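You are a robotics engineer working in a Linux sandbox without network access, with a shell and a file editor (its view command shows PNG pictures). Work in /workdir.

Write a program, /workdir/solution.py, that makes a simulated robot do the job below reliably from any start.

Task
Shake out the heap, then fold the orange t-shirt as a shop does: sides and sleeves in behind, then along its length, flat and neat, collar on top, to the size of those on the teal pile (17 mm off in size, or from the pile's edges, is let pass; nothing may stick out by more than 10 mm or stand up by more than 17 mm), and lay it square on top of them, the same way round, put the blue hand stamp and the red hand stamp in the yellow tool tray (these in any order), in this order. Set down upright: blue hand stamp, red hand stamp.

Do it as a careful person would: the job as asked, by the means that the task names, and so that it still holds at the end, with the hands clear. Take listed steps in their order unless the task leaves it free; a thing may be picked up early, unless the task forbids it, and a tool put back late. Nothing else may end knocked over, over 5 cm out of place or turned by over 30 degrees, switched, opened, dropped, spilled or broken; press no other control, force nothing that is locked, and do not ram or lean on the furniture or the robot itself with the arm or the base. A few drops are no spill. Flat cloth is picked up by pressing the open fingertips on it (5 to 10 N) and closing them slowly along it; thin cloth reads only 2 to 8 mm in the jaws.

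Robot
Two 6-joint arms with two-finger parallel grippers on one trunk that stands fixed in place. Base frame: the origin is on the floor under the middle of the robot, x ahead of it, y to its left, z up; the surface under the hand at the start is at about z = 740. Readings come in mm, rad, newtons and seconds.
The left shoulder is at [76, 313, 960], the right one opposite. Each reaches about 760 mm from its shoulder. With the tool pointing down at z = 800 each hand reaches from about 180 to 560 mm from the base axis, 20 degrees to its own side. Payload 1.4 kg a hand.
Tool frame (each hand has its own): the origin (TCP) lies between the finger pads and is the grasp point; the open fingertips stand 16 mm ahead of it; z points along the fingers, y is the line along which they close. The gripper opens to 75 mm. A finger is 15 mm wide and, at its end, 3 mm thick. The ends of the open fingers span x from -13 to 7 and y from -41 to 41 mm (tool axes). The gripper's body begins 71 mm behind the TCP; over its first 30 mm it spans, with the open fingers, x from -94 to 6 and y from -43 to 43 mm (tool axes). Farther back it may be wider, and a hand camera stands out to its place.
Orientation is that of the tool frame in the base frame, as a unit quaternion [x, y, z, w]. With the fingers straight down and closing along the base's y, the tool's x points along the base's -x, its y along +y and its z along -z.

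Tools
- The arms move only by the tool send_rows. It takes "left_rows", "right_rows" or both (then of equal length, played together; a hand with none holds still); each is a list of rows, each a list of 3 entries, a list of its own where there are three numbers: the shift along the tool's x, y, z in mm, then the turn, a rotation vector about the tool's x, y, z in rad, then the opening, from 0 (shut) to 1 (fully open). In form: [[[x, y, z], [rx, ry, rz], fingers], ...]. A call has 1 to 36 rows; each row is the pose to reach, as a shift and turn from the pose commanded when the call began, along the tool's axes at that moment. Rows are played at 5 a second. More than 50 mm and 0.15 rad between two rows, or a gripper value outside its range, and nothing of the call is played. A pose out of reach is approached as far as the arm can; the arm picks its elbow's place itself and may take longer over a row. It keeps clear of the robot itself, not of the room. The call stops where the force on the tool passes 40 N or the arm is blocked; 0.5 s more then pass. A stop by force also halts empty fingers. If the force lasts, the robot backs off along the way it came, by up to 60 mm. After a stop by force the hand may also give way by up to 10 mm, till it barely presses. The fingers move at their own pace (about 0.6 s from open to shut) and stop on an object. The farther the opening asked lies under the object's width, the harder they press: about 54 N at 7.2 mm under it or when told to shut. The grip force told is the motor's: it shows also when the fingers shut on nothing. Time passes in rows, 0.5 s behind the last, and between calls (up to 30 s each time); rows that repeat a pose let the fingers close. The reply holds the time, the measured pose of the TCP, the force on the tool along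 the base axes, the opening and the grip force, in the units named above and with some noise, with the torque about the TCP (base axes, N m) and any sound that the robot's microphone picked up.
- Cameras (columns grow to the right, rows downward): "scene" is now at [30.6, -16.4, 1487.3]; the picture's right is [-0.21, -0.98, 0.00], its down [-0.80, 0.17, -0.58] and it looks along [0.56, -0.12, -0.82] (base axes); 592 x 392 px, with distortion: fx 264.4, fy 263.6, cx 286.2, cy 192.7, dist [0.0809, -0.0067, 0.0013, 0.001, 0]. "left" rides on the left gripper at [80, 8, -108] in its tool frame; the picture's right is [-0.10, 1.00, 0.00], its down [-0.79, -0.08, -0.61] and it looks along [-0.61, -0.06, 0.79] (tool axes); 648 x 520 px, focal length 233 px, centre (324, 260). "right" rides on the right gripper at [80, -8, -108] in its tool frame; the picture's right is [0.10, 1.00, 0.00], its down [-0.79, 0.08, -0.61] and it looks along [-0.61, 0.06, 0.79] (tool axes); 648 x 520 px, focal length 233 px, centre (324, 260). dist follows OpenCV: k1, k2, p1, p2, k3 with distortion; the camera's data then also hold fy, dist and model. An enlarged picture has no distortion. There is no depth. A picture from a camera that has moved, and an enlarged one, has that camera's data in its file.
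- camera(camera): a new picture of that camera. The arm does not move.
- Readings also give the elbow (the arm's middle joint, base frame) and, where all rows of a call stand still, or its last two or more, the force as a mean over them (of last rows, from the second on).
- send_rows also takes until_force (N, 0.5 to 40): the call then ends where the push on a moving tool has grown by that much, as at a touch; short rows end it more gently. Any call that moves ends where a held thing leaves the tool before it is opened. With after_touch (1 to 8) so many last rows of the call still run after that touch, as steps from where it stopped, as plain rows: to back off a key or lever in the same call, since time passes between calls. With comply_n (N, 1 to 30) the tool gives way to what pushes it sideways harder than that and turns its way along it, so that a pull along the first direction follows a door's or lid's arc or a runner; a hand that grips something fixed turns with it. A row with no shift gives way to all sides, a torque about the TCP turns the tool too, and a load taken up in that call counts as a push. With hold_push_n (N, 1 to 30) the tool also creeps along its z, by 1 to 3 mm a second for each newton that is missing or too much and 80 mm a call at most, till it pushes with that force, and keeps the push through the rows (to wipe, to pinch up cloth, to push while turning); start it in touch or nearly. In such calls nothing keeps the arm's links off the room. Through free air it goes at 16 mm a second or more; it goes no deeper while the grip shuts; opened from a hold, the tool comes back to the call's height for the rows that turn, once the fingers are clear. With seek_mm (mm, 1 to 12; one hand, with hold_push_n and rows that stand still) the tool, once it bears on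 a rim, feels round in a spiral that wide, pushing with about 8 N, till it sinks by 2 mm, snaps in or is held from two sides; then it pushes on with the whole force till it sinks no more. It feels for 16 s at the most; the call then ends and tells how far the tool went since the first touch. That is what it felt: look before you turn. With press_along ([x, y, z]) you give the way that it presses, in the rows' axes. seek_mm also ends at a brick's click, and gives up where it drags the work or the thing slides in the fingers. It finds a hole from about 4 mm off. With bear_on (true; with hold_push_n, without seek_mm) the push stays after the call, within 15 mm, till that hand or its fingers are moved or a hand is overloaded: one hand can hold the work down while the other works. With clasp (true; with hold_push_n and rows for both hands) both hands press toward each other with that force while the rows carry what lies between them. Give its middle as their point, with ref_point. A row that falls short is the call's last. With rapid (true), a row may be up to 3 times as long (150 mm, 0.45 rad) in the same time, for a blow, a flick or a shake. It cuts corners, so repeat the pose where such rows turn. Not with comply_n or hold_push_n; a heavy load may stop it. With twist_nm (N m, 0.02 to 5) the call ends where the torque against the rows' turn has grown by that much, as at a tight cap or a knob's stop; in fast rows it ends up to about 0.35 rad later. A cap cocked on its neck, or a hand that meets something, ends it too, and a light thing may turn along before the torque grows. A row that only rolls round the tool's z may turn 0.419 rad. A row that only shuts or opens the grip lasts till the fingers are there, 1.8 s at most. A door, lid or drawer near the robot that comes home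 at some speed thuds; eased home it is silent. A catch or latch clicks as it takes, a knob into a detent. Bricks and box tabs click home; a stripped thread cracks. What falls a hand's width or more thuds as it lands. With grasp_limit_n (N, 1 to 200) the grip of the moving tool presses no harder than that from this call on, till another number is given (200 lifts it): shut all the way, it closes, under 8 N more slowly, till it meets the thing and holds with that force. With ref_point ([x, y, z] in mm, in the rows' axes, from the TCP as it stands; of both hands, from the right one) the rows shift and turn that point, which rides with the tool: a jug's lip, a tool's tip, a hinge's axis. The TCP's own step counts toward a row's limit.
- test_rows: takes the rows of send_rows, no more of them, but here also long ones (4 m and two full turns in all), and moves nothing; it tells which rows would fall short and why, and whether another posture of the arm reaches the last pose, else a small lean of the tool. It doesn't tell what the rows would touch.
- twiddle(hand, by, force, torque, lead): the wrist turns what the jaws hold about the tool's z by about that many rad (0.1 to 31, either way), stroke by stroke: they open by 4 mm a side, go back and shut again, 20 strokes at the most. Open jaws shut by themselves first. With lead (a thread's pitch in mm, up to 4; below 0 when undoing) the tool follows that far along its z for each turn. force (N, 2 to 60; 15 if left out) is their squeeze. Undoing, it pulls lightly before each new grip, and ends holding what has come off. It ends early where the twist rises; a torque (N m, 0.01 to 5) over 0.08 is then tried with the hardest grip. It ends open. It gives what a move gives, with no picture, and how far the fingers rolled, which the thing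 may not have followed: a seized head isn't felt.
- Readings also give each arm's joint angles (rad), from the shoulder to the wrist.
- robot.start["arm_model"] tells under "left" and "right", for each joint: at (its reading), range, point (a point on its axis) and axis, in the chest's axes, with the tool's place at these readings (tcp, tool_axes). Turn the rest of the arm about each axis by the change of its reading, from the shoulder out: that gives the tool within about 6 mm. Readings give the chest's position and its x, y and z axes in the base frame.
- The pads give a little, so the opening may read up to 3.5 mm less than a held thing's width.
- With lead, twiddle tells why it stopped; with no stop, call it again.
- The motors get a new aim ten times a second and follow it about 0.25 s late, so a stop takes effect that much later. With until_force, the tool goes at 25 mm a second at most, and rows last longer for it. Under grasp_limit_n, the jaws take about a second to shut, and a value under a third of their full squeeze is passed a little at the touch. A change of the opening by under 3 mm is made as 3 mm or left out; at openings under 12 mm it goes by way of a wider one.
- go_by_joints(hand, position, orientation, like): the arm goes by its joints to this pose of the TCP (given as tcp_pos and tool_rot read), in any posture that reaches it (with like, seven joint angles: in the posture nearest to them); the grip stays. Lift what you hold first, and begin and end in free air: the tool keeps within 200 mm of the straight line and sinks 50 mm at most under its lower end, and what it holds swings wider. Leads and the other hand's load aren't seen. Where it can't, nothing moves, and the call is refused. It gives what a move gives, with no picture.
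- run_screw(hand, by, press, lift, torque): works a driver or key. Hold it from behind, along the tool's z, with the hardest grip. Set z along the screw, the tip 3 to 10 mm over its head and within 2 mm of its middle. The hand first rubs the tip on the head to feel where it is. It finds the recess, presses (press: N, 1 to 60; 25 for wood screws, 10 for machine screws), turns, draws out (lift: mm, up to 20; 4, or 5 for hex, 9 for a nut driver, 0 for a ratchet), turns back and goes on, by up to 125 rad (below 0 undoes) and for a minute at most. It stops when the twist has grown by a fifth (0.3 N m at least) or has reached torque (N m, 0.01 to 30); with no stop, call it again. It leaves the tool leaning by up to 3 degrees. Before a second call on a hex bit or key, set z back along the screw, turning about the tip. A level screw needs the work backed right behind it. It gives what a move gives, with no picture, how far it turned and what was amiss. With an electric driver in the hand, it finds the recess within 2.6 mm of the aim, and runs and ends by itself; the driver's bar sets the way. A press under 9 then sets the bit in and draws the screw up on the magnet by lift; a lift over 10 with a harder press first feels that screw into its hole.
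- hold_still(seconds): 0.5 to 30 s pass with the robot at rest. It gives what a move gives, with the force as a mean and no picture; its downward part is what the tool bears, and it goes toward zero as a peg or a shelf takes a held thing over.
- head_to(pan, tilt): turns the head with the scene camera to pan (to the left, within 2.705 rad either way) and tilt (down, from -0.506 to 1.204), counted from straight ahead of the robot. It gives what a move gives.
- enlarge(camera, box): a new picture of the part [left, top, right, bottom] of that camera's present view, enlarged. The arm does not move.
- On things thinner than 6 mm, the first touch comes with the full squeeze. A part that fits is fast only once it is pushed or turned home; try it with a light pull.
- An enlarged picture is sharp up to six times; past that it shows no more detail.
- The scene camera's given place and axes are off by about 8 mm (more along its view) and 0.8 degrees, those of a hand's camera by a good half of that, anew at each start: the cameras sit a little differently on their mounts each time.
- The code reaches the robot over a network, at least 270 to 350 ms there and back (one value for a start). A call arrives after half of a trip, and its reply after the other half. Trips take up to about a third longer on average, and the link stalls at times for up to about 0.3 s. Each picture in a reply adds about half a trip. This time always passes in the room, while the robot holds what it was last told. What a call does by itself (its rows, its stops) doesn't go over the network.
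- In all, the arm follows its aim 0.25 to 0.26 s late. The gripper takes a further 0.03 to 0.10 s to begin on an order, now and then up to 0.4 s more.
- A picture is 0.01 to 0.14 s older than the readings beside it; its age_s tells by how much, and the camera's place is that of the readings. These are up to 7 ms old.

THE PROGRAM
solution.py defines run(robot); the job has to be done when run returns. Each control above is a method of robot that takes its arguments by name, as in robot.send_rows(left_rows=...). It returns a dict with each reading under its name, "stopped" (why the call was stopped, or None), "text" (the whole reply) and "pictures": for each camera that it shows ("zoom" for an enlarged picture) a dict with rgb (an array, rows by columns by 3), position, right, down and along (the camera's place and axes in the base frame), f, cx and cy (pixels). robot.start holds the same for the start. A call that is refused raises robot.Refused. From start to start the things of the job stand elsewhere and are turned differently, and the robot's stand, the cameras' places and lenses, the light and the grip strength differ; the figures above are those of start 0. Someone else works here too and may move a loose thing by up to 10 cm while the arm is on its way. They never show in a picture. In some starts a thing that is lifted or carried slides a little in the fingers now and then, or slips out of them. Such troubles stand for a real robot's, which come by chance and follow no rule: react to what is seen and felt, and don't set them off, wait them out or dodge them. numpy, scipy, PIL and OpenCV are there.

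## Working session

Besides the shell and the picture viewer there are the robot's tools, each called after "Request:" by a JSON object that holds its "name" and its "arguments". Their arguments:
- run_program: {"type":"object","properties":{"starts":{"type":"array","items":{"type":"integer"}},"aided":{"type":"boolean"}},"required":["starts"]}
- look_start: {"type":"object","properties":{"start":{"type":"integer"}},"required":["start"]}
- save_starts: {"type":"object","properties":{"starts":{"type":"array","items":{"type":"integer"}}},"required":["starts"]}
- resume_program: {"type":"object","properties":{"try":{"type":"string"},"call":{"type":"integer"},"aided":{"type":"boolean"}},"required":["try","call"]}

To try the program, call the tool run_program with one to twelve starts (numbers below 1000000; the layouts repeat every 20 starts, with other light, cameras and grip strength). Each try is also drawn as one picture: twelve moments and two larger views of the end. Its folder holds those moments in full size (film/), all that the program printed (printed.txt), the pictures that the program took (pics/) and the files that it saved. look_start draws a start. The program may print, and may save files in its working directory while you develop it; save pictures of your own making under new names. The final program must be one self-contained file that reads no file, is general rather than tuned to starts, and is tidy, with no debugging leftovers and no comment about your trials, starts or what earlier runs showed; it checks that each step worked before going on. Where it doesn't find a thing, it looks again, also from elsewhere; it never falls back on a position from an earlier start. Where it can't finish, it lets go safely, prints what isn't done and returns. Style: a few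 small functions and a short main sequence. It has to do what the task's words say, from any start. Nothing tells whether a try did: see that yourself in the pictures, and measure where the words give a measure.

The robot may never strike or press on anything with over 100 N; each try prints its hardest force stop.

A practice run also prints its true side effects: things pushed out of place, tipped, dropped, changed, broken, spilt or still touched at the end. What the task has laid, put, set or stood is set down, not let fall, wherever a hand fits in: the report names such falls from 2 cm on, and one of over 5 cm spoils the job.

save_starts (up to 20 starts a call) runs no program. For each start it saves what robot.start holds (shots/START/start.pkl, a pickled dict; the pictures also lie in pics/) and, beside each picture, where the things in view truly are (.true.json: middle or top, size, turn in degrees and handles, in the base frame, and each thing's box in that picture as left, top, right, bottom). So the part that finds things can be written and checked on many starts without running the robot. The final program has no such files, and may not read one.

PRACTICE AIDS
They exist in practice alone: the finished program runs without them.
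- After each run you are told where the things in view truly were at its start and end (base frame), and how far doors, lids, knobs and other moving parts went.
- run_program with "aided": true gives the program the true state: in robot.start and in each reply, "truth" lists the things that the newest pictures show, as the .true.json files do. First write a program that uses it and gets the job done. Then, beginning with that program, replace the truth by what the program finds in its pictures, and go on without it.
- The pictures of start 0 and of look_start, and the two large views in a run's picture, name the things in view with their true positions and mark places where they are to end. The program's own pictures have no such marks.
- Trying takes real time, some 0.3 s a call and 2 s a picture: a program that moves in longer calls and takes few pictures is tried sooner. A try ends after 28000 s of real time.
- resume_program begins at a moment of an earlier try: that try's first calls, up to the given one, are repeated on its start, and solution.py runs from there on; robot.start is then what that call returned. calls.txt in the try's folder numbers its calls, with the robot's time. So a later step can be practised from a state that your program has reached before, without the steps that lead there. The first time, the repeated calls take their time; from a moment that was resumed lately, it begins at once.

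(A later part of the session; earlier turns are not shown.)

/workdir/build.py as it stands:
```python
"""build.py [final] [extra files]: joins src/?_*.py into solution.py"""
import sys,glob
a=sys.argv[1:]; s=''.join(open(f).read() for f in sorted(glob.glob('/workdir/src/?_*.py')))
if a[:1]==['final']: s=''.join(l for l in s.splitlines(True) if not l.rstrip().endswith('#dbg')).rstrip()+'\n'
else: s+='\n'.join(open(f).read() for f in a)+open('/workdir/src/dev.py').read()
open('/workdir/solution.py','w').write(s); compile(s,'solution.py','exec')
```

View /workdir/tmp/s.png

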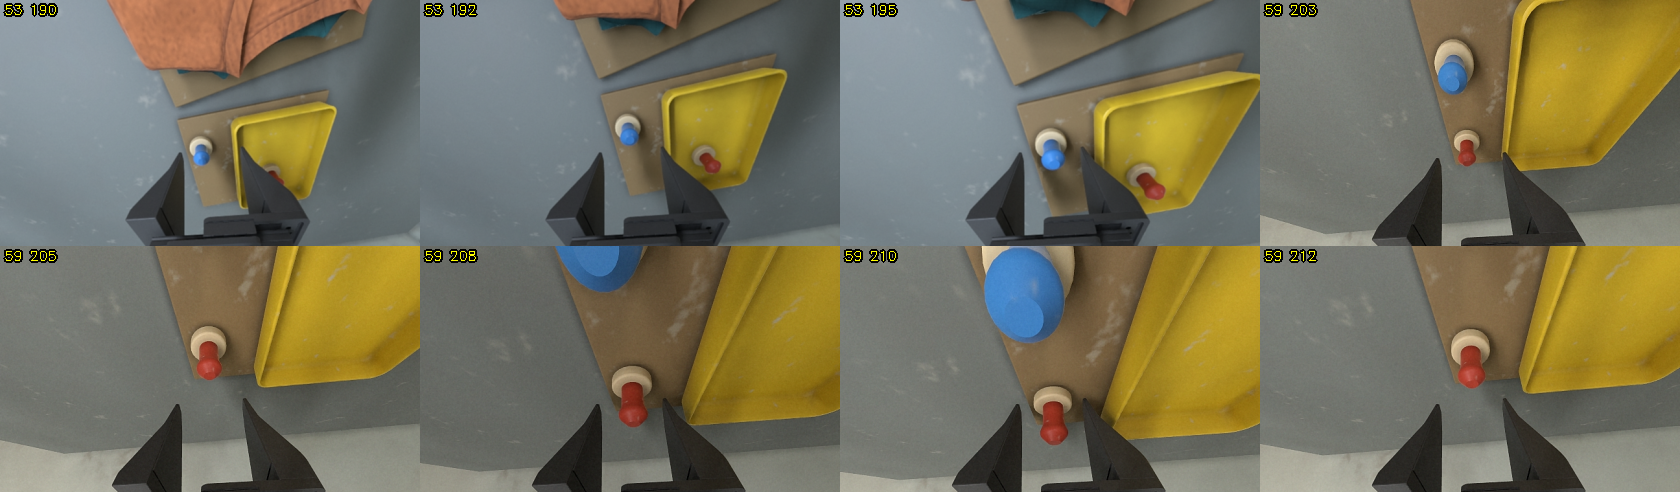

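```bash
cd /workdir; wc -l src/*.py exp/e5.py build.py; cat src/a_core.py
```

```text
  256 src/a_core.py
  266 src/b_see.py
  287 src/c_shake.py
  170 src/d_fold.py
   65 src/dev.py
  134 src/e_stamps.py
   56 src/f_main.py
   24 exp/e5.py
    6 build.py
 1264 total
"""Shake out the orange t-shirt, fold it, lay it on the teal pile and stand both stamps in the tray.

Lengths are in mm. Places are those of the fingertips, in the base frame as the head camera sees it.
"""
import contextlib
from collections import namedtuple

import cv2
import numpy as np
from scipy import ndimage, optimize, stats
from scipy.spatial.transform import Rotation as Rot

SIDE = {"left": 1, "right": -1}
SHOULDER = {"left": np.array([60.0, 300, 960]), "right": np.array([60.0, -300, 960])}
TIP = np.array([-2.0, 0, 16])                   # fingertips in the tool frame
CAMERA = np.array([80.0, 0, -108])              # hand camera in the tool frame
OPEN = 75.0
TABLE, CLOTH, PILE_TOP = 740.0, 744.0, 790.0    # heights
MAT, HANDLE, KNOB = 749.0, 779.0, 786.0         # heights of a stamp's foot, its handle's middle and its knob
TRAY_FLOOR, TRAY_RIM = 753.0, 779.0
PACK, TRAY = (229, 189), (170, 130)             # length and width of a folded shirt and of the tray
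PACK_GRIP = 76                                  # from its collar to where it is carried
PILE_LAYERS, PILE_AREA = (759, 782), 36100      # heights of the pile's two shirts, area that both cover
WORK_AREA = (170, 790, -420, 260)               # x from, x to, y from, y to
STOCK_AREA = (170, 790, 60, 580)
WHOLE_TABLE = (170, 900, -420, 800)

Goal = namedtuple("Goal", "place turn gap", defaults=(None, None, None))
REST = {"rows": 1}


class Mishap(Exception):
    """A step did not come out as it should."""


def vec(*parts):
    return np.hstack(parts).astype(float)


def unit(v):
    return np.asarray(v, float) / np.linalg.norm(v)


def along(angle):
    return vec(np.cos(angle), np.sin(angle))


def bearing(v):
    return np.arctan2(v[1], v[0])


def leftward(v):
    return vec(-v[1], v[0])


# ---------------------------------------------------------------- what the arms can reach

def leaning(v):
    """Rotation that swings fingers which point down toward v, by |v| rad."""
    return Rot.from_rotvec([v[1], -v[0], 0])


def down(yaw=0.0, lean=(0, 0)):
    return leaning(lean) * Rot.from_euler("z", yaw) * Rot.from_euler("y", np.pi)


def outward(hand, place):
    return unit(place[:2] - SHOULDER[hand][:2])


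def posture(hand, place, turn):
    """The room (rad) left to the nearest joint limit, and the places of elbow and wrist joints."""
    x, y, z = turn.as_matrix().T
    wrist = place - 42 * x - 182.4 * z
    out = vec(outward(hand, wrist), 0)
    side = vec(leftward(out), 0)
    pitch = np.arctan2(z @ out, -z[2])
    knuckle = wrist - 73.7 * (np.sin(pitch) * out - vec(0, 0, np.cos(pitch)))
    root = SHOULDER[hand] + 20 * out
    far, high = (knuckle - root) @ out, (knuckle - root)[2]
    span, upper, fore = np.hypot(far, high), 264.0, 252.2
    bend = np.pi + 0.24 - np.arccos(np.clip((upper**2 + fore**2 - span**2) / (2 * upper * fore), -1, 1))
    lift = np.arctan2(far, high) - np.arccos(np.clip((upper**2 + span**2 - fore**2) / (2 * upper * span), -1, 1))
    level = side - z * (z @ side)
    room = min((514 - span) / 200, 2.0 - abs(bearing(out)), lift + 1.536, 2.06 - lift, 3.054 - bend,
               1.536 - abs(np.pi - pitch - lift - bend), 1.536 - abs(np.arcsin(np.clip(z @ side, -1, 1))),
               2.06 - abs(np.arctan2(level @ x, level @ y)))
    return room, (root + upper * (np.sin(lift) * out + vec(0, 0, np.cos(lift))), knuckle, wrist)


def reachable(hand, place, turn, room=0.04):
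    """The turn, leaned away from the shoulder no more than the arm needs to get there."""
    out, best = outward(hand, place), (-9, turn)
    for lean in np.arange(0, 1.9, 0.02):
        leaned = leaning(lean * out) * turn
        left = posture(hand, place, leaned)[0]
        if left > room:
            return leaned
        best = max(best, (left, leaned), key=lambda option: option[0])
    return best[1]


def pressing(hand, place, turn, force):
    """How far beyond a place the soft joints have to aim, to press down on it with that force and not slide."""
    elbow, knuckle, wrist = posture(hand, place, turn)[1]
    side = vec(leftward(outward(hand, wrist)), 0)
    joints = ((0.003, SHOULDER[hand], (0, 0, 1)), (0.011, SHOULDER[hand], side), (0.024, knuckle, side), (0.064, wrist, unit(wrist - knuckle)))
    swings = [(give / 1000, np.cross(axis, place - pivot)) for give, pivot, axis in joints]
    return -force * sum(give * swing[2] * swing for give, swing in swings) - (0, 0, 2)


def hand_clearance(place, turn):
    """Distance of gripper and hand camera from the robot's base plate and the table."""
    parts = np.array([(*CAMERA, 16), (6, 54, -69, 0), (6, -54, -69, 0), (-94, 43, -71, 0),
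                      (-94, -43, -71, 0), (-44, 0, -130, 30), (-44, 0, -166, 30)], float)
    x, _, z = (place + turn.apply(parts[:, :3] - TIP)).T
    return (np.minimum(np.maximum(x - 175, z - 853), z - TABLE) - parts[:, 3]).min()


def arm_clearance(left, right):
    """Distance between the two arms, each given as (place, turn)."""
    def links(hand, place, turn):
        x, _, z = turn.as_matrix().T
        elbow, knuckle, wrist = posture(hand, place, turn)[1]
        palm = place - 42 * x - 95 * z
        ends = np.array([(elbow, knuckle), (knuckle, wrist), (wrist, palm), (palm, place - 25 * z),
                         (place + 82 * x - 124 * z, place + 30 * x - 110 * z)])
        return ends[:, :1] + (ends[:, 1:] - ends[:, :1]) * np.linspace(0, 1, 8)[:, None]
    radius = vec(75, 85, 60, 25, 30)
    apart = links("left", *left)[:, None, :, None] - links("right", *right)[None, :, None, :]
    return (np.linalg.norm(apart, axis=-1).min((2, 3)) - radius[:, None] - radius).min()


def pinch_options(hand, spot, line, dip):
    """Ways (cost, turn) to stand both fingertips on the table, closing as nearly as may be along the line."""
    place, facing, options = vec(spot, TABLE), bearing(outward(hand, spot)), []
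    for skew in np.arange(-1.5, 1.51, 0.1):
        outer = along(bearing(line) + skew)
        yaw = facing + (bearing(outer) - facing) % np.pi - np.pi / 2
        for lean in (0, 0.25, -0.25, 0.5, -0.5, 0.7):
            turn = reachable(hand, place, down(yaw, lean * along(yaw) - dip * outer), 0.08)
            jaw, clear = turn.apply([0, 1, 0]), hand_clearance(place, turn)
            if posture(hand, place, turn)[0] > 0.07 and abs(jaw[2] * np.sign(jaw[:2] @ outer) + dip) < 0.07 and clear > 5:
                options.append((abs(skew) + 0.3 * abs(lean) + 0.02 * max(0, 30 - clear), turn))
    if not options:
        raise Mishap("the cloth lies out of reach")
    return sorted(options, key=lambda option: option[0])[:30]


def pinch_turns(spots, dip):
    """For {hand: (spot, closing line)} the turns {hand: turn} that keep the arms apart."""
    options = {hand: pinch_options(hand, *spots[hand], dip) for hand in spots}
    if len(spots) == 1:
        return {hand: options[hand][0][1] for hand in spots}
    left, right = (vec(spots[hand][0], CLOTH + 60) for hand in SIDE)
    _, *turns = min(((a + b + 0.04 * max(0, 25 - arm_clearance((left, one), (right, two))), one, two)
                     for a, one in options["left"] for b, two in options["right"]), key=lambda pair: pair[0])
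    return dict(zip(SIDE, turns))


# ---------------------------------------------------------------- moving

def blend(a, b, share):
    return Goal(a.place + (b.place - a.place) * share,
                a.turn * Rot.from_rotvec((a.turn.inv() * b.turn).as_rotvec() * share), b.gap)


def row_count(a, b, step, swing):
    return max(int(np.ceil(max(np.linalg.norm(a[hand].place - b[hand].place) / step,
                               (a[hand].turn.inv() * b[hand].turn).magnitude() / swing, 1e-6))) for hand in a)


class Rig:
    """The robot, moved to absolute fingertip goals, and what has been learned about its cameras."""

    def __init__(self, robot):
        self.robot, self.state = robot, robot.start
        self.offset = {hand: np.zeros(3) for hand in SIDE}      # arm readings less head camera's view
        self.mount = {hand: np.zeros(3) for hand in SIDE}       # error of a hand camera's place
        self.nearer = 0.0                                       # error of the head camera's place along its view
        self.grey = {}                                          # each camera's colour of grey
        self.misses = dict.fromkeys(SIDE, 0)                    # pinches that caught nothing
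        self.aim = {hand: Goal(*self.reading(hand), OPEN) for hand in SIDE}
        self.wish = {hand: self.aim[hand].turn for hand in SIDE}

    def call(self, name, **arguments):
        reply = getattr(self.robot, name)(**arguments)
        if "left_tcp_pos" in reply:
            self.state = reply
        return reply

    def reading(self, hand):
        turn = Rot.from_quat(self.state[hand + "_tool_rot"])
        return self.state[hand + "_tcp_pos"] + turn.apply(TIP), turn

    def place(self, hand):
        return self.reading(hand)[0] - self.offset[hand]

    def goal(self, hand):
        return self.aim[hand].place - self.offset[hand]

    def gap(self, hand):
        return self.state[hand + "_finger_gap"]

    def shifted(self, shift, hands=SIDE, **pace):
        return {**{hand: Goal(self.goal(hand) + shift) for hand in hands}, **pace}

    def plan(self, legs, hands, speed):
        now = {hand: self.aim[hand]._replace(turn=self.wish[hand]) for hand in hands}
        rows = [{hand: self.aim[hand] for hand in hands}]
        for leg in legs:
            end = dict(now)
            for hand in set(leg) & set(hands):
                place, turn, gap = leg[hand]
                end[hand] = Goal(now[hand].place if place is None else place + self.offset[hand],
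                                 now[hand].turn if turn is None else turn, now[hand].gap if gap is None else gap)
            count = max(leg.get("rows", 1), row_count(now, end, leg.get("step", 46), 0.145 * speed))
            for i in range(1, count + 1):
                row = {hand: blend(now[hand], end[hand], i / count) for hand in hands}
                row = {hand: goal._replace(turn=reachable(hand, *goal[:2])) for hand, goal in row.items()}
                last, parts = rows[-1], row_count(rows[-1], row, 47 * speed, 0.145 * speed)
                rows += [{hand: blend(last[hand], row[hand], (j + 1) / parts) for hand in hands} for j in range(parts)]
            now = end
        self.wish.update({hand: now[hand].turn for hand in hands})
        return rows[1:]

    def move(self, *legs, **options):
        """Goes through the legs: {hand: Goal}, with "step" (mm a row) or "rows" (at least) for the pace."""
        hands = [hand for hand in SIDE if any(hand in leg for leg in legs)]
        rows = self.plan(legs, hands, 3 if options.get("rapid") else 1)
        for first in range(0, len(rows), 36):
            batch, arguments = rows[first:first + 36], {}
            for hand in hands:
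                start, back = self.aim[hand].place, self.aim[hand].turn.inv()
                arguments[hand + "_rows"] = [
                    [(back.apply(place - turn.apply(TIP) - start) + TIP).tolist(),
                     (back * turn).as_rotvec().tolist(), gap / OPEN] for place, turn, gap in (row[hand] for row in batch)]
            reply = self.call("send_rows", **arguments, **options)
            self.aim.update(batch[-1])
            show(self, hands)  #dbg
            if reply["stopped"] or "out of reach" in reply["text"]:
                for hand in hands:
                    self.aim[hand] = Goal(*self.reading(hand), 0 if self.gap(hand) < 12 else self.gap(hand))
                    self.wish[hand] = self.aim[hand].turn
                raise Mishap(f"a move was cut short ({reply['stopped'] or 'out of reach'})")


def parked(hand):
    place = vec(305, SIDE[hand] * 400, 965) if hand == "right" else vec(310, 540, 965)
    return Goal(place, down(bearing(outward(hand, place)), 0.3 * outward(hand, place)), OPEN)


def park(rig, hands=SIDE):
    rig.move({hand: parked(hand) for hand in hands})
```

```bash
cd /workdir; cat src/b_see.py
```

```text
# ---------------------------------------------------------------- seeing

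COLOURS = {     # tests on log(red / green) and log(green / blue)
    "orange": lambda a, b: (a > 0.25) & (a > b) & (a < 0.9) & (b > 0.03),
    "teal": lambda a, b: (a < -0.25) & (b > -0.22) & (b < 0.15),
    "yellow": lambda a, b: (b > 0.9) & (a > 0) & (a < 0.45),
    "blue": lambda a, b: (a < -0.15) & (b < -0.25),
    "red": lambda a, b: (a > 0.45) & (b < 0.4 * a),
}


def log_colour(rgb):
    light = np.log(cv2.GaussianBlur(rgb.astype(np.float32), (0, 0), 0.8) + 4)
    return light[..., :2] - light[..., 1:], light[..., 1]


def grey_of(rgb):
    tint, light = log_colour(rgb)
    return np.median(tint[(np.abs(tint).max(-1) < 0.25) & (light > np.percentile(light, 30))], 0)


def project(picture, points):
    ray = np.asarray(points, float) - picture["position"]
    depth = np.maximum(ray @ picture["along"], 1e-3)
    x, y = ray @ picture["right"] / depth, ray @ picture["down"] / depth
    if picture.get("dist") is not None:
        (k1, k2, p1, p2, k3), r = picture["dist"], x * x + y * y
        gain = 1 + k1 * r + k2 * r**2 + k3 * r**3
        x, y = x * gain + 2 * p1 * x * y + p2 * (r + 2 * x * x), y * gain + p1 * (r + 2 * y * y) + 2 * p2 * x * y
    return np.stack([picture["cx"] + picture["f"] * x, picture["cy"] + picture.get("fy", picture["f"]) * y], -1)


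def largest(mask):
    count, labels, sizes, _ = cv2.connectedComponentsWithStats(mask.astype(np.uint8))
    return labels == 1 + sizes[1:, cv2.CC_STAT_AREA].argmax() if count > 1 else mask


class Map:
    """A picture as seen from above on the plane at height z; rows run along x and columns along y."""
    CELL = 1.5

    def __init__(self, picture, area, z):
        self.picture, self.origin, self.z = picture, vec(area[0], area[2]), z
        self.xy = np.stack(np.meshgrid(np.arange(*area[:2], self.CELL), np.arange(*area[2:], self.CELL), indexing="ij"), -1)
        self.pixel = project(picture, np.dstack([self.xy, np.full(self.xy.shape[:2], z)])).astype(np.float32)
        self.seen = self.warp(picture.get("free", np.ones(picture["rgb"].shape[:2]))) > 0.5
        tint, light = log_colour(picture["rgb"])
        self.tint, self.light = np.moveaxis(tint - picture["grey"], -1, 0), self.warp(light)

    def warp(self, layer):
        return cv2.remap(layer.astype(np.float32), self.pixel, None, cv2.INTER_LINEAR)

    def mask(self, colour):
        return self.warp(COLOURS[colour](*self.tint)) > 0.5

    def thing(self, colour):
        """The largest patch of that colour, without its holes."""
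        return ndimage.binary_fill_holes(largest(ndimage.binary_opening(self.mask(colour) & self.seen, np.ones((2, 2)))))

    def area(self, mask):
        return mask.sum() * self.CELL**2

    def sample(self, layer, points):
        cells = np.moveaxis((points - self.origin) / self.CELL, -1, 0)
        return ndimage.map_coordinates(layer.astype(np.float32), cells, order=1)

    def outline(self, mask):
        contours = cv2.findContours(mask.astype(np.uint8), cv2.RETR_EXTERNAL, cv2.CHAIN_APPROX_NONE)[0]
        return self.origin + max(contours, key=len)[:, 0, ::-1] * self.CELL


def around(spot, reach):
    return spot[0] - reach, spot[0] + reach, spot[1] - reach, spot[1] + reach


def head_picture(rig, area, heights=(TABLE, PILE_TOP)):
    corners = project(rig.scene, [(x, y, z) for x in area[:2] for y in area[2:] for z in heights])
    size = vec(rig.scene["rgb"].shape[1::-1]) - 1
    box = vec(np.clip(corners.min(0), 0, size), np.clip(corners.max(0), 0, size)).astype(int).tolist()
    picture = rig.call("enlarge", camera="scene", box=box)["pictures"]["zoom"]
    return {**picture, "grey": rig.grey.get("scene"), "position": picture["position"] + rig.nearer * rig.scene["along"]}


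def hand_picture(rig, hand):
    """The hand camera's picture in the head camera's frame, with the part that the gripper leaves free."""
    picture = rig.call("camera", camera=hand)["pictures"][hand]
    turn = rig.reading(hand)[1]
    picture = {**picture, "grey": rig.grey.get(hand), "free": np.ones(picture["rgb"].shape[:2], np.uint8),
               "position": picture["position"] + turn.apply(rig.mount[hand]) - rig.offset[hand]}
    half = rig.gap(hand) / 2
    shapes = [[(x, side * (half + y), z) for x, y, z in ((8, -2, 19), (8, 7, 19), (-14, -2, 19), (12, -3, -72),
                                                         (12, 45, -72), (-40, -3, -72), (-40, 45, -72))] for side in (1, -1)]
    for shape in shapes:
        pixels = project(picture, rig.place(hand) + turn.apply(np.array(shape) - TIP))
        cv2.fillConvexPoly(picture["free"], cv2.convexHull(pixels.astype(np.int32)), 0)
    picture["free"][int(picture["cy"] + 0.3 * picture["f"]):] = 0
    return picture


def fingertip_pixel(picture, expected):
    """The point of the dark finger that reaches up into the picture near the expected pixel."""
    left, top = np.round(expected).astype(int) - 28
    patch = cv2.GaussianBlur(picture["rgb"].max(-1).astype(np.float32), (0, 0), 0.8)[top:top + 74, left:left + 57]
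    rows, columns = np.nonzero(largest(patch < np.mean(np.percentile(patch, [8, 75]))))
    return vec(left + columns[rows <= rows.min() + 2].mean(), top + rows.min())


def calibrate_hand(rig, hand):
    """Sets the hand camera's place right by the two fingertips; False where they do not show clearly."""
    picture, turn = hand_picture(rig, hand), rig.reading(hand)[1]
    rig.grey[hand] = grey_of(picture["rgb"][:int(picture["cy"])])
    tips = rig.place(hand) + turn.apply([vec(4, side * (rig.gap(hand) / 2 + 2.5), 16) - TIP for side in (1, -1)])
    seen = [fingertip_pixel(picture, pixel) for pixel in project(picture, tips)]
    fit = optimize.least_squares(lambda shift: (project(picture, tips - shift) - seen).ravel(), np.zeros(3))
    note("tips", hand, fit.x, fit.fun)  #dbg
    if np.abs(fit.fun).max() > 1.6 or np.linalg.norm(fit.x) > 22:
        return False
    rig.mount[hand] += turn.inv().apply(fit.x)
    return True


def aim_head(rig, pan):
    rig.call("head_to", pan=pan, tilt=1.05)
    rig.scene = rig.call("camera", camera="scene")["pictures"]["scene"]


def calibrate(rig):
    """Sets the hand cameras right over bare table, and the head camera's distance by the pile's known size."""
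    hands = list(SIDE)
    for x, y in ((440, 0), (480, -50), (380, 30)):
        if hands:
            rig.move({hand: Goal(vec(x, y + (30 if hand == "left" else -200), 950), down(), OPEN) for hand in hands}, REST)
            hands = [hand for hand in hands if not calibrate_hand(rig, hand)]
    park(rig)
    aim_head(rig, 0.0)
    rig.grey["scene"] = grey_of(head_picture(rig, WORK_AREA)["rgb"])
    pile = look(rig, "teal", PILE_LAYERS, STOCK_AREA)
    scale = np.sqrt(pile.area(pile.shape) / PILE_AREA)
    rig.nearer = np.clip((1 - 1 / scale) * (PILE_TOP - rig.scene["position"][2]) / rig.scene["along"][2], -60, 60)
    note("scale", f"{scale:.3f}", rig.nearer)  #dbg


def look(rig, colour="orange", heights=(CLOTH,), area=WORK_AREA, least=8000):
    """Map with the largest thing of a colour, cut to what it covers at all the heights; else it looks about."""
    for pan in (None, 0.4, -0.4, 0.0):
        if pan is not None:
            area = WHOLE_TABLE
            aim_head(rig, pan)
        picture = head_picture(rig, area)
        views = [Map(picture, area, z) for z in heights]
        view = views[-1]
        view.shape = np.logical_and.reduce([layer.thing(colour) for layer in views])
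        if view.area(view.shape) > least:
            view.edge, view.middle = view.outline(view.shape), view.xy[view.shape].mean(0)
            return view
    raise Mishap(f"nothing {colour} is to be seen")


def shift_seen(rig, hand, view, spot, spread=28, reach=36):
    """How far from the head camera's view the hand camera sees the shirt round the spot, and the share that differs."""
    close = Map(hand_picture(rig, hand), around(spot, 2 * spread + reach), CLOTH)
    border = int(reach / Map.CELL)
    cells = close.xy[border:-border, border:-border]
    weight = np.exp(-((cells - spot)**2).sum(-1) / (2 * spread**2)).astype(np.float32)
    known = close.seen.astype(np.float32)
    agree = cv2.matchTemplate((2 * close.mask("orange").astype(np.float32) - 1) * known,
                              (2 * view.sample(view.shape, cells) - 1) * weight, cv2.TM_CCORR)
    total = cv2.matchTemplate(known, weight, cv2.TM_CCORR)
    differ = np.where(total > 0.3 * weight.sum(), 0.5 - 0.5 * agree / np.maximum(total, 1), 1)
    shifts = (np.moveaxis(np.indices(differ.shape), 0, -1) - border) * Map.CELL
    best = np.unravel_index((differ + 0.03 * (shifts**2).sum(-1) / reach**2).argmin(), differ.shape)
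    note("register", hand, shifts[best], "differ", f"{differ[best]:.3f}", "offset", rig.offset[hand], "hand off spot", rig.place(hand)[:2] - spot - shifts[best])  #dbg
    draw(close, "reg" + hand[0], [spot + shifts[best], rig.place(hand)], [view.edge + shifts[best]], 2)  #dbg
    return shifts[best], differ[best]


def white_print(view):
    """What shows of the badge and the lettering on the shirt's front, in the rows from the cloth's near edge on."""
    redness, band = view.warp(view.tint[0]), np.abs(view.xy[..., 1] - view.middle[1]) < 90
    white = band & (redness < 0.7 * np.median(redness[view.shape])) & (view.light > np.median(view.light[view.shape]) + 0.2)
    rows = np.flatnonzero((view.shape & band).any(1))
    return white[rows[0]:rows[-1]]


def lettering_up(view):
    """Whether the long line of lettering shows beyond the badge, as on a front whose top edge is turned under."""
    white = white_print(view)
    rows = np.flatnonzero(white.sum(1) > 4)
    note("lettering", len(rows) and (white[rows[rows > rows[-1] - 20]].any(0).sum() * Map.CELL, rows[-1] * Map.CELL))  #dbg
    return len(rows) > 0 and rows[-1] * Map.CELL > 45 and white[rows[rows > rows[-1] - 20]].any(0).sum() * Map.CELL > 75


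class Frame:
    """Shirt coordinates: u runs from the collar's peaks toward the hem, v to the left of that."""

    def __init__(self, origin, angle):
        self.origin, self.angle = origin, angle
        self.axes = np.array([along(angle), leftward(along(angle))])

    def at(self, u, v, *z):
        return vec(self.origin + vec(u, v) @ self.axes, *z)

    def local(self, points):
        return (points - self.origin) @ self.axes.T

    def moved(self, u, v, angle=0.0, pivot=0.0):
        """This frame shifted along its own axes and turned about the point u = pivot of its middle line."""
        return Frame(self.at(pivot + u, v) - pivot * along(self.angle + angle), self.angle + angle)

    def span(self, edge, axis, stations):
        """Least and greatest u (axis 0) or v (axis 1) of an outline, at each station of the other coordinate."""
        points = self.local(edge)
        cuts = [points[np.abs(points[:, 1 - axis] - station) < 3, axis] for station in stations]
        if any(len(cut) == 0 for cut in cuts):
            raise Mishap("the shirt does not lie as expected")
        return np.array([(cut.min(), cut.max()) for cut in cuts])

    def fitted(self, edge, stations):
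        """This frame moved onto the outline: midway between its sides at the stations, and to its collar."""
        frame = self
        for _ in range(2):
            slope, middle = stats.theilslopes(frame.span(edge, 1, stations).mean(1), stations, method="joint")[:2]
            frame = frame.moved(0, middle, np.arctan(slope))
            frame = frame.moved(np.mean([frame.span(edge, 0, side * np.arange(30, 71, 5))[:, 0].min() for side in (1, -1)]), 0)
        return frame


def farthest(edge, near, direction, within):
    points = edge[np.linalg.norm(edge - near, axis=1) < within]
    if len(points) == 0:
        raise Mishap("the cloth is not where it was left")
    return points[points @ direction > (points @ direction).max() - 1.5].mean(0)


def find_hem(view):
    """The left and right corner and the outward normal of a far edge that is as long and square as the hem; or None."""
    best = (0.0, None, None)
    deep, wide = np.meshgrid(np.arange(-72, 25, 6.0), np.arange(-180, 181, 6.0), indexing="ij")
    inside, outside = (deep < -10) & (np.abs(wide) < 142), (deep > 10) | (np.abs(wide) > 172)
    corner, points = 1 + 3 * (np.abs(wide) > 110), view.edge[::6]
    for first in points:
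        for second in points[(np.abs(np.linalg.norm(points - first, axis=1) - 305) < 25) & (points[:, 1] < first[1] - 230)]:
            across = unit(first - second)
            cloth = view.sample(view.shape, (first + second) / 2 - deep[..., None] * leftward(across) + wide[..., None] * across)
            score = min(np.average(cloth[inside], weights=corner[inside]), 1 - np.average(cloth[outside], weights=corner[outside]))
            best = max(best, (score, first, second), key=lambda found: found[0])
    score, first, second = best
    note("hem score", f"{score:.3f}", first, second)  #dbg
    if score < 0.93:
        return None
    across = unit(first - second)
    out = -leftward(across)
    return farthest(view.edge, first, unit(out + across), 35), farthest(view.edge, second, unit(out - across), 35), out


def stitched(view, left, right, out):
    """Whether the dark line of the hem's seam runs along both halves of that edge, so that it is not tucked under."""
    depth = np.arange(-45, 16.0)
    cuts = (left + (right - left) * np.linspace(0.08, 0.92, 60)[:, None])[:, None] + depth[:, None] * out
    cuts = cuts + ndimage.gaussian_filter1d(view.sample(view.shape, cuts).sum(1) - 45, 3, mode="nearest")[:, None, None] * out
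    dip = view.sample(view.light, cuts) - (view.sample(view.light, cuts + 4 * out) + view.sample(view.light, cuts - 4 * out)) / 2
    halves = np.median(dip.reshape(2, 30, -1), 1)[:, (depth > -28) & (depth < -8)].min(1)
    note("stitch", (halves * 100).round())  #dbg
    return halves.max() < -0.035
```

```bash
cd /workdir; cat src/c_shake.py
```

```text
# ---------------------------------------------------------------- handling cloth

# A kind of pinch: the jaws' opening, the least gap that means a catch, the heights of the cloth's edge, the press in N,
# how far (rad) the outer finger dips, whether the hand camera can guide it, what the cloth lies on and where to look.
Pinch = namedtuple("Pinch", "gap least heights force dip guided floor area", defaults=(TABLE, WORK_AREA))
AT_EDGE = Pinch(38, 1.2, (CLOTH,), 8, 0.14, True)
AT_SHOULDERS = Pinch(56, 2.0, (CLOTH + 5,), 4, 0.1, True)
AT_PACK = Pinch(56, 3.5, (CLOTH, CLOTH + 22), 8, 0.16, False)
ANYWHERE = Pinch(56, 1.2, (CLOTH + 10,), 8, 0.0, False, TABLE, WHOLE_TABLE)
OTHER_DIPS = (0, -0.1, 0.11, -0.19)


def press_and_close(rig, view, hand, spot, level, kind):
    """Presses the open fingertips on the spot, guided by the hand's camera where it can see, and closes them slowly."""
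    steep = rig.aim[hand].turn.apply(unit(CAMERA - TIP))[2]

    def miss(trust):
        if kind.guided and trust and steep > 0.27:
            shift, differ = shift_seen(rig, hand, view, spot)
            if differ > 0.25:
                raise Mishap("the cloth is not where it was seen")
            rig.offset[hand][:2] += trust * shift
        return vec(spot - rig.place(hand)[:2], 0)

    sink, rise, error = pressing(hand, vec(spot, level), rig.aim[hand].turn, kind.force), [], miss(steep > 0.6)
    touch = vec(rig.goal(hand)[:2], level)
    for trust in (1, 0.7, 0.6):
        touch += error * (0.8 if rise else 1)
        rig.move(*rise, {hand: Goal(touch + (0, 0, 24))}, {hand: Goal(touch + (0, 0, 9))},
                 {hand: Goal(touch + sink), "step": 5}, REST)
        rig.offset[hand][2] = np.clip(rig.reading(hand)[0][2] - level, -14, 14)
        error = miss(trust)
        touch = vec((rig.goal(hand) - sink)[:2], level)
        if np.linalg.norm(error) < 6 or not kind.guided:
            break
        rise = [{hand: Goal(touch + (0, 0, 28))}]
    closing = [{hand: Goal(touch + sink - (0, 0, 1 - gap / 30), gap=gap)} for gap in np.arange(kind.gap - 7, 12, -7)]
    rig.move({hand: Goal(touch + sink), "step": 5}, *closing, {hand: Goal(gap=0)}, REST, {hand: Goal(touch)})
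    note("pinched", hand, "miss", error[:2], "z", rig.place(hand)[2], "gap", rig.gap(hand), "offset", rig.offset[hand], "view", steep, "knack", rig.misses[hand])  #dbg


def hovering(rig, hand, spot, line, turn, kind):
    """The hand's goal just over a spot, with another dip for each pinch that it has missed, and the height of touch."""
    jaw = unit(turn.apply([0, 1, 0])[:2])
    turn = leaning(-OTHER_DIPS[rig.misses[hand] % len(OTHER_DIPS)] * jaw * np.sign(jaw @ line)) * turn
    level = kind.floor + 1 + max(turn.apply([x, y, 0])[2] for x in (-5, 5) for y in (-kind.gap / 2, kind.gap / 2))
    return Goal(vec(spot, level + 26), turn, kind.gap), level


def pinch_with(rig, view, hand, spot, line, turn, kind):
    for again in (False, True):
        goal, level = hovering(rig, hand, spot, line, turn, kind)
        if again:
            rig.move({hand: Goal(gap=kind.gap)}, rig.shifted(vec(0, 0, 40), [hand], rows=2), {hand: goal}, REST)
        press_and_close(rig, view, hand, spot, level, kind)
        if kind.least < rig.gap(hand) < 20:
            return
        rig.misses[hand] += 1
    raise Mishap(f"the {hand} hand did not get hold of the cloth")


def pinch(rig, choose, kind=AT_EDGE, turns=None):
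    """Pinches the cloth up at the {hand: (spot, line toward its edge)} that choose(view) gives; looks anew after misses."""
    for _ in range(3):
        view = look(rig, heights=kind.heights, area=kind.area)
        spots = choose(view)
        chosen = turns or pinch_turns({hand: (spot + rig.offset[hand][:2], line) for hand, (spot, line) in spots.items()}, kind.dip)
        goals = {hand: hovering(rig, hand, *spots[hand], chosen[hand], kind)[0] for hand in spots}
        draw(view, "pinch", [spot for spot, _ in spots.values()]); tell()  #dbg
        try:
            for hand in spots:
                rig.offset[hand][2] = 0
            rig.move({hand: goal._replace(place=np.maximum(goal.place, (300, -999, 0)) + (0, SIDE[hand] * 60, 120)) for hand, goal in goals.items()},
                     {hand: Goal(goal.place + (0, 0, 64)) for hand, goal in goals.items()}, goals, REST)
            for hand in spots:
                pinch_with(rig, view, hand, *spots[hand], chosen[hand], kind)
            return
        except Mishap as mishap:
            print("Mishap in pinch:", mishap)  #dbg
            let_go(rig, spots)
    raise Mishap("the cloth could not be pinched up")


def holding(rig):
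    return [hand for hand in SIDE if rig.aim[hand].gap == 0 and rig.gap(hand) > 0.5]


def check_hold(rig, hands=SIDE):
    if not set(hands) <= set(holding(rig)):
        raise Mishap("the cloth slipped from the fingers")


def let_go(rig, hands=SIDE):
    """Opens the hands where they are, lifts them off and parks them; arms that hinder each other first move apart."""
    for _ in range(3):
        with contextlib.suppress(Mishap):
            return rig.move({hand: Goal(gap=max(36, rig.aim[hand].gap)) for hand in hands}, REST, rig.shifted(vec(0, 0, 40), hands, rows=2),
                            {hand: Goal(vec(rig.goal(hand)[:2], max(900, rig.goal(hand)[2] + 40))) for hand in hands},
                            {hand: parked(hand) for hand in hands})
        for hand in hands:
            with contextlib.suppress(Mishap):
                rig.move(rig.shifted(vec(0, SIDE[hand] * 60, 10), [hand], rows=3))
    raise Mishap("the hands cannot get clear")


# ---------------------------------------------------------------- shaking out

def pair(x, y, z, width, turn=0.0, toe=None, **pace):
    """Both hands, so far apart about a middle, on a line that is turned from the y axis."""
    half = vec(leftward(along(turn)) * width / 2, 0)
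    return {**{hand: Goal(vec(x, y, z) + side * half, None if toe is None else down(turn / 2 - side * toe))
               for hand, side in SIDE.items()}, **pace}


def left_turned(leg, turn):
    return {**leg, "left": Goal(leg["left"].place, turn)}


def shake(rig, x, y, z, width):
    rig.move(*[pair(x + swing, y, z, width, step=140) for swing in (60, -60, 60, -60, 60, -60, 0)], {"rows": 3}, rapid=True)
    check_hold(rig)


def hang(rig, x, y, z, width, widest):
    """Lifts the held cloth clear, draws it taut and shakes it; gives the distance between the hands."""
    apart = rig.goal("left") - rig.goal("right")
    turn, start = bearing(apart) - np.pi / 2, np.linalg.norm(apart)
    rig.move(rig.shifted(vec(0, 0, 70), rows=3), pair(400, y + 30 * abs(turn), 1000, min(start, width), 0.55 * turn, 0.3),
             pair(x, y, z, width, toe=0.25))
    check_hold(rig)
    while width < widest:
        width += 30
        rig.move(pair(x, y, z, width), REST)
        pull = sum(side * (rig.goal(hand) - rig.place(hand))[1] for hand, side in SIDE.items())
        if pull > 17:
            width -= pull - 10
            break
    shake(rig, x, y, z, width)
    return width


def lay_down(rig, y, width):
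    """Draws the hanging cloth down flat, its lower edge farthest from the robot and in the head camera's sight."""
    rig.move(pair(620, y, 1140, width), pair(545, y, 1030, width, step=140), pair(340, y, 845, width, step=100),
             left_turned(pair(270, y, 770, width, toe=0.7), down(-0.7, (0, -0.4))), rapid=True)


def put_down(rig, y):
    """After a mishap: lays cloth that still hangs from a hand on the table, and parks the hands."""
    if any(rig.place(hand)[2] > 880 for hand in holding(rig)):
        y -= 110 * sum(SIDE[hand] for hand in holding(rig))
        with contextlib.suppress(Mishap):
            rig.move({hand: Goal(vec(np.maximum(rig.goal(hand)[:2], (330, -999)), 1100)) for hand in SIDE}, pair(400, y, 1170, 300, toe=0.25))
            lay_down(rig, y, 300)
    let_go(rig)


def outermost(view, directions):
    """For {hand: direction} the spots just inside the outline's farthest point in that direction that the hand reaches."""
    def within_reach(hand):
        return view.edge[(np.linalg.norm(view.edge - SHOULDER[hand][:2], axis=1) < 645) & (view.edge[:, 0] > 205)]

    return {hand: (farthest(within_reach(hand), view.middle, out, 999) - 11 * out, out) for hand, out in directions.items()}


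def heap_ends(view):
    apart = np.linalg.norm(view.edge[:, None] - view.edge[None], axis=-1)
    ends = sorted(view.edge[list(np.unravel_index(apart.argmax(), apart.shape))], key=lambda end: -end @ vec(0.3, 1))
    return outermost(view, {hand: side * unit(ends[0] - ends[1]) for hand, side in SIDE.items()})


def sleeve_tips(view):
    return outermost(view, {hand: unit(vec(-0.2, side)) for hand, side in SIDE.items()})


def hem_corners(view):
    hem = find_hem(view)
    if not hem:
        raise Mishap("the hem does not lie free")
    across = unit(hem[0] - hem[1])
    return {hand: (corner - 9 * side * across - 9 * hem[2], unit(side * across + 0.3 * hem[2]))
            for (hand, side), corner in zip(SIDE.items(), hem)}


def fetch(rig, y, pile):
    """The nearer hand takes the cloth by its middle, wherever it lies, and lays it out across the lane."""
    def middle(view):
        return view.xy.reshape(-1, 2)[ndimage.distance_transform_edt(view.shape).argmax()]

    spot = middle(look(rig, area=WHOLE_TABLE))
    hand, side = ("left", 1) if spot[1] > 0 else ("right", -1)
    on_pile = (np.abs(pile.local(spot) - (PACK[0] / 2, 0)) < np.add(PACK, 50) / 2).all()
    kind = ANYWHERE._replace(floor=PILE_TOP, heights=(PILE_TOP + 15,)) if on_pile else ANYWHERE
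    pinch(rig, lambda view: {hand: (middle(view), leftward(outward(hand, spot)))}, kind)
    rig.move(rig.shifted(vec(0, 0, 70), [hand], rows=3), {hand: Goal(vec(max(spot[0], 330), spot[1], 1170), down())},
             *[{hand: Goal(vec(380, y + side * v, z))} for v, z in ((-130, 1170), (-110, 1050), (110, 775))])
    let_go(rig)


def turn_round(rig):
    """Lays the held edge down along x and takes it again with the hands exchanged."""
    def turned(y, z, turn):
        return left_turned(pair(422, y, z, 290, turn, 0.3), down(-0.5 * turn, (0, -0.5)))

    def ends(view):
        outs = {hand: unit(vec(side, 0.7)) for hand, side in SIDE.items()}
        return {hand: (farthest(view.edge, left_at[hand], out, 70) - 12 * out, out) for hand, out in outs.items()}

    rig.move(rig.shifted(vec(30, 0, 70), rows=3), pair(420, -130, 1120, 340, 0.0, 0.3), {"rows": 3}, turned(-160, 1080, 0.8),
             turned(-170, 940, 1.2), turned(-95, 830, 1.5), turned(-10, 775, 1.57), turned(0, 760, 1.57))
    left_at = {"left": rig.place("right")[:2], "right": rig.place("left")[:2]}
    let_go(rig)
    pinch(rig, ends)


def open_up(rig, y, turned):
    """Shakes the held shirt and lays it down, from hold to hold, till it lies on its face with the hem free."""
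    tucked = 0
    for _ in range(9):
        lay_down(rig, y, hang(rig, 400, y, 1170, 340, 460))
        view = look(rig)
        draw(view, "laid"); tell()  #dbg
        hem = find_hem(view)
        if hem and not turned and lettering_up(view):
            turn_round(rig)
            turned = True
        elif hem and stitched(view, *hem):
            return let_go(rig)
        elif hem and tucked < 2:
            tucked += 1
        else:
            hand = "left" if farthest(view.edge, view.middle, vec(1, 0), 999)[1] > y else "right"
            let_go(rig, [hand])
            pinch(rig, lambda view: outermost(view, {hand: unit(vec(1, 0.4 * SIDE[hand]))}))
            tucked, turned = 0, False
    raise Mishap("the shirt does not come open")


def lay_flat(rig, lane):
    """Takes the shirt up by its hem and swings it down, collar first, till it lies open; gives its frame, None if face up."""
    def over(u, z, **pace):
        return pair(*lane.at(u, 0), z, 300, lane.angle, **pace)

    pinch(rig, hem_corners)
    hang(rig, 340, lane.at(170, 0)[1], 1250, 240, 300)
    lane = lane.moved(-np.mean([rig.offset[hand][0] for hand in SIDE]), 0)
    for attempt in range(3):
        if attempt:
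            rig.move(over(380, 830), over(200, 1100), over(100, 1250))
            shake(rig, *lane.at(100, 0), 1250, 300)
        rig.move(over(170, 1240), {"rows": 2}, over(-20, 1200, step=100), over(95, 1060, step=110),
                 over(380, 810, step=110), over(418, 758), rapid=True)
        check_hold(rig)
        view = look(rig)
        frame = lane.fitted(view.edge, np.arange(220, 361, 20))
        width = np.median(np.diff(frame.span(view.edge, 1, np.arange(220, 361, 20))))
        length = np.mean([frame.local(rig.place(hand)[:2])[0] for hand in SIDE])
        reach = frame.local(view.edge)[:, 1]
        draw(view, "flat", [frame.at(0, 0), frame.at(436, 0), rig.place("left"), rig.place("right")]); tell(); note("flat", frame.origin, frame.angle, "lane", lane.origin, lane.angle, "width", width, "length", length, "sleeves", reach.max(), reach.min(), "area", view.area(view.shape), "white", view.area(white_print(view)))  #dbg
        if view.area(white_print(view)) > 800:
            return None
        if 310 < width < 340 and length > 405 and min(reach.max(), -reach.min()) > (185 if attempt else 215):
            return frame
    raise Mishap("the shirt does not lie flat")


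def lane_beside(pile):
    """The frame in which the shirt is to lie flat: its sleeves between pile and table's edge, its hem within reach."""
    y = np.clip(pile.at(PACK[0] / 2, 0)[1] - 375, -140, -45)
    angle = min(0.3, np.arctan2(-15 - y, 316))
    return Frame(vec(250, y - 104 * np.sin(angle)), angle)


def shake_out(rig, lane):
    """Takes the held shirt to lying flat on its face in the lane, with the hands on its hem; gives its frame."""
    for turned in (False, True):
        if turned:
            let_go(rig)
            pinch(rig, sleeve_tips)
            turn_round(rig)
        open_up(rig, lane.at(104, 0)[1] - 15, turned)
        frame = lay_flat(rig, lane)
        if frame:
            return frame
    raise Mishap("the shirt keeps lying face up")
```

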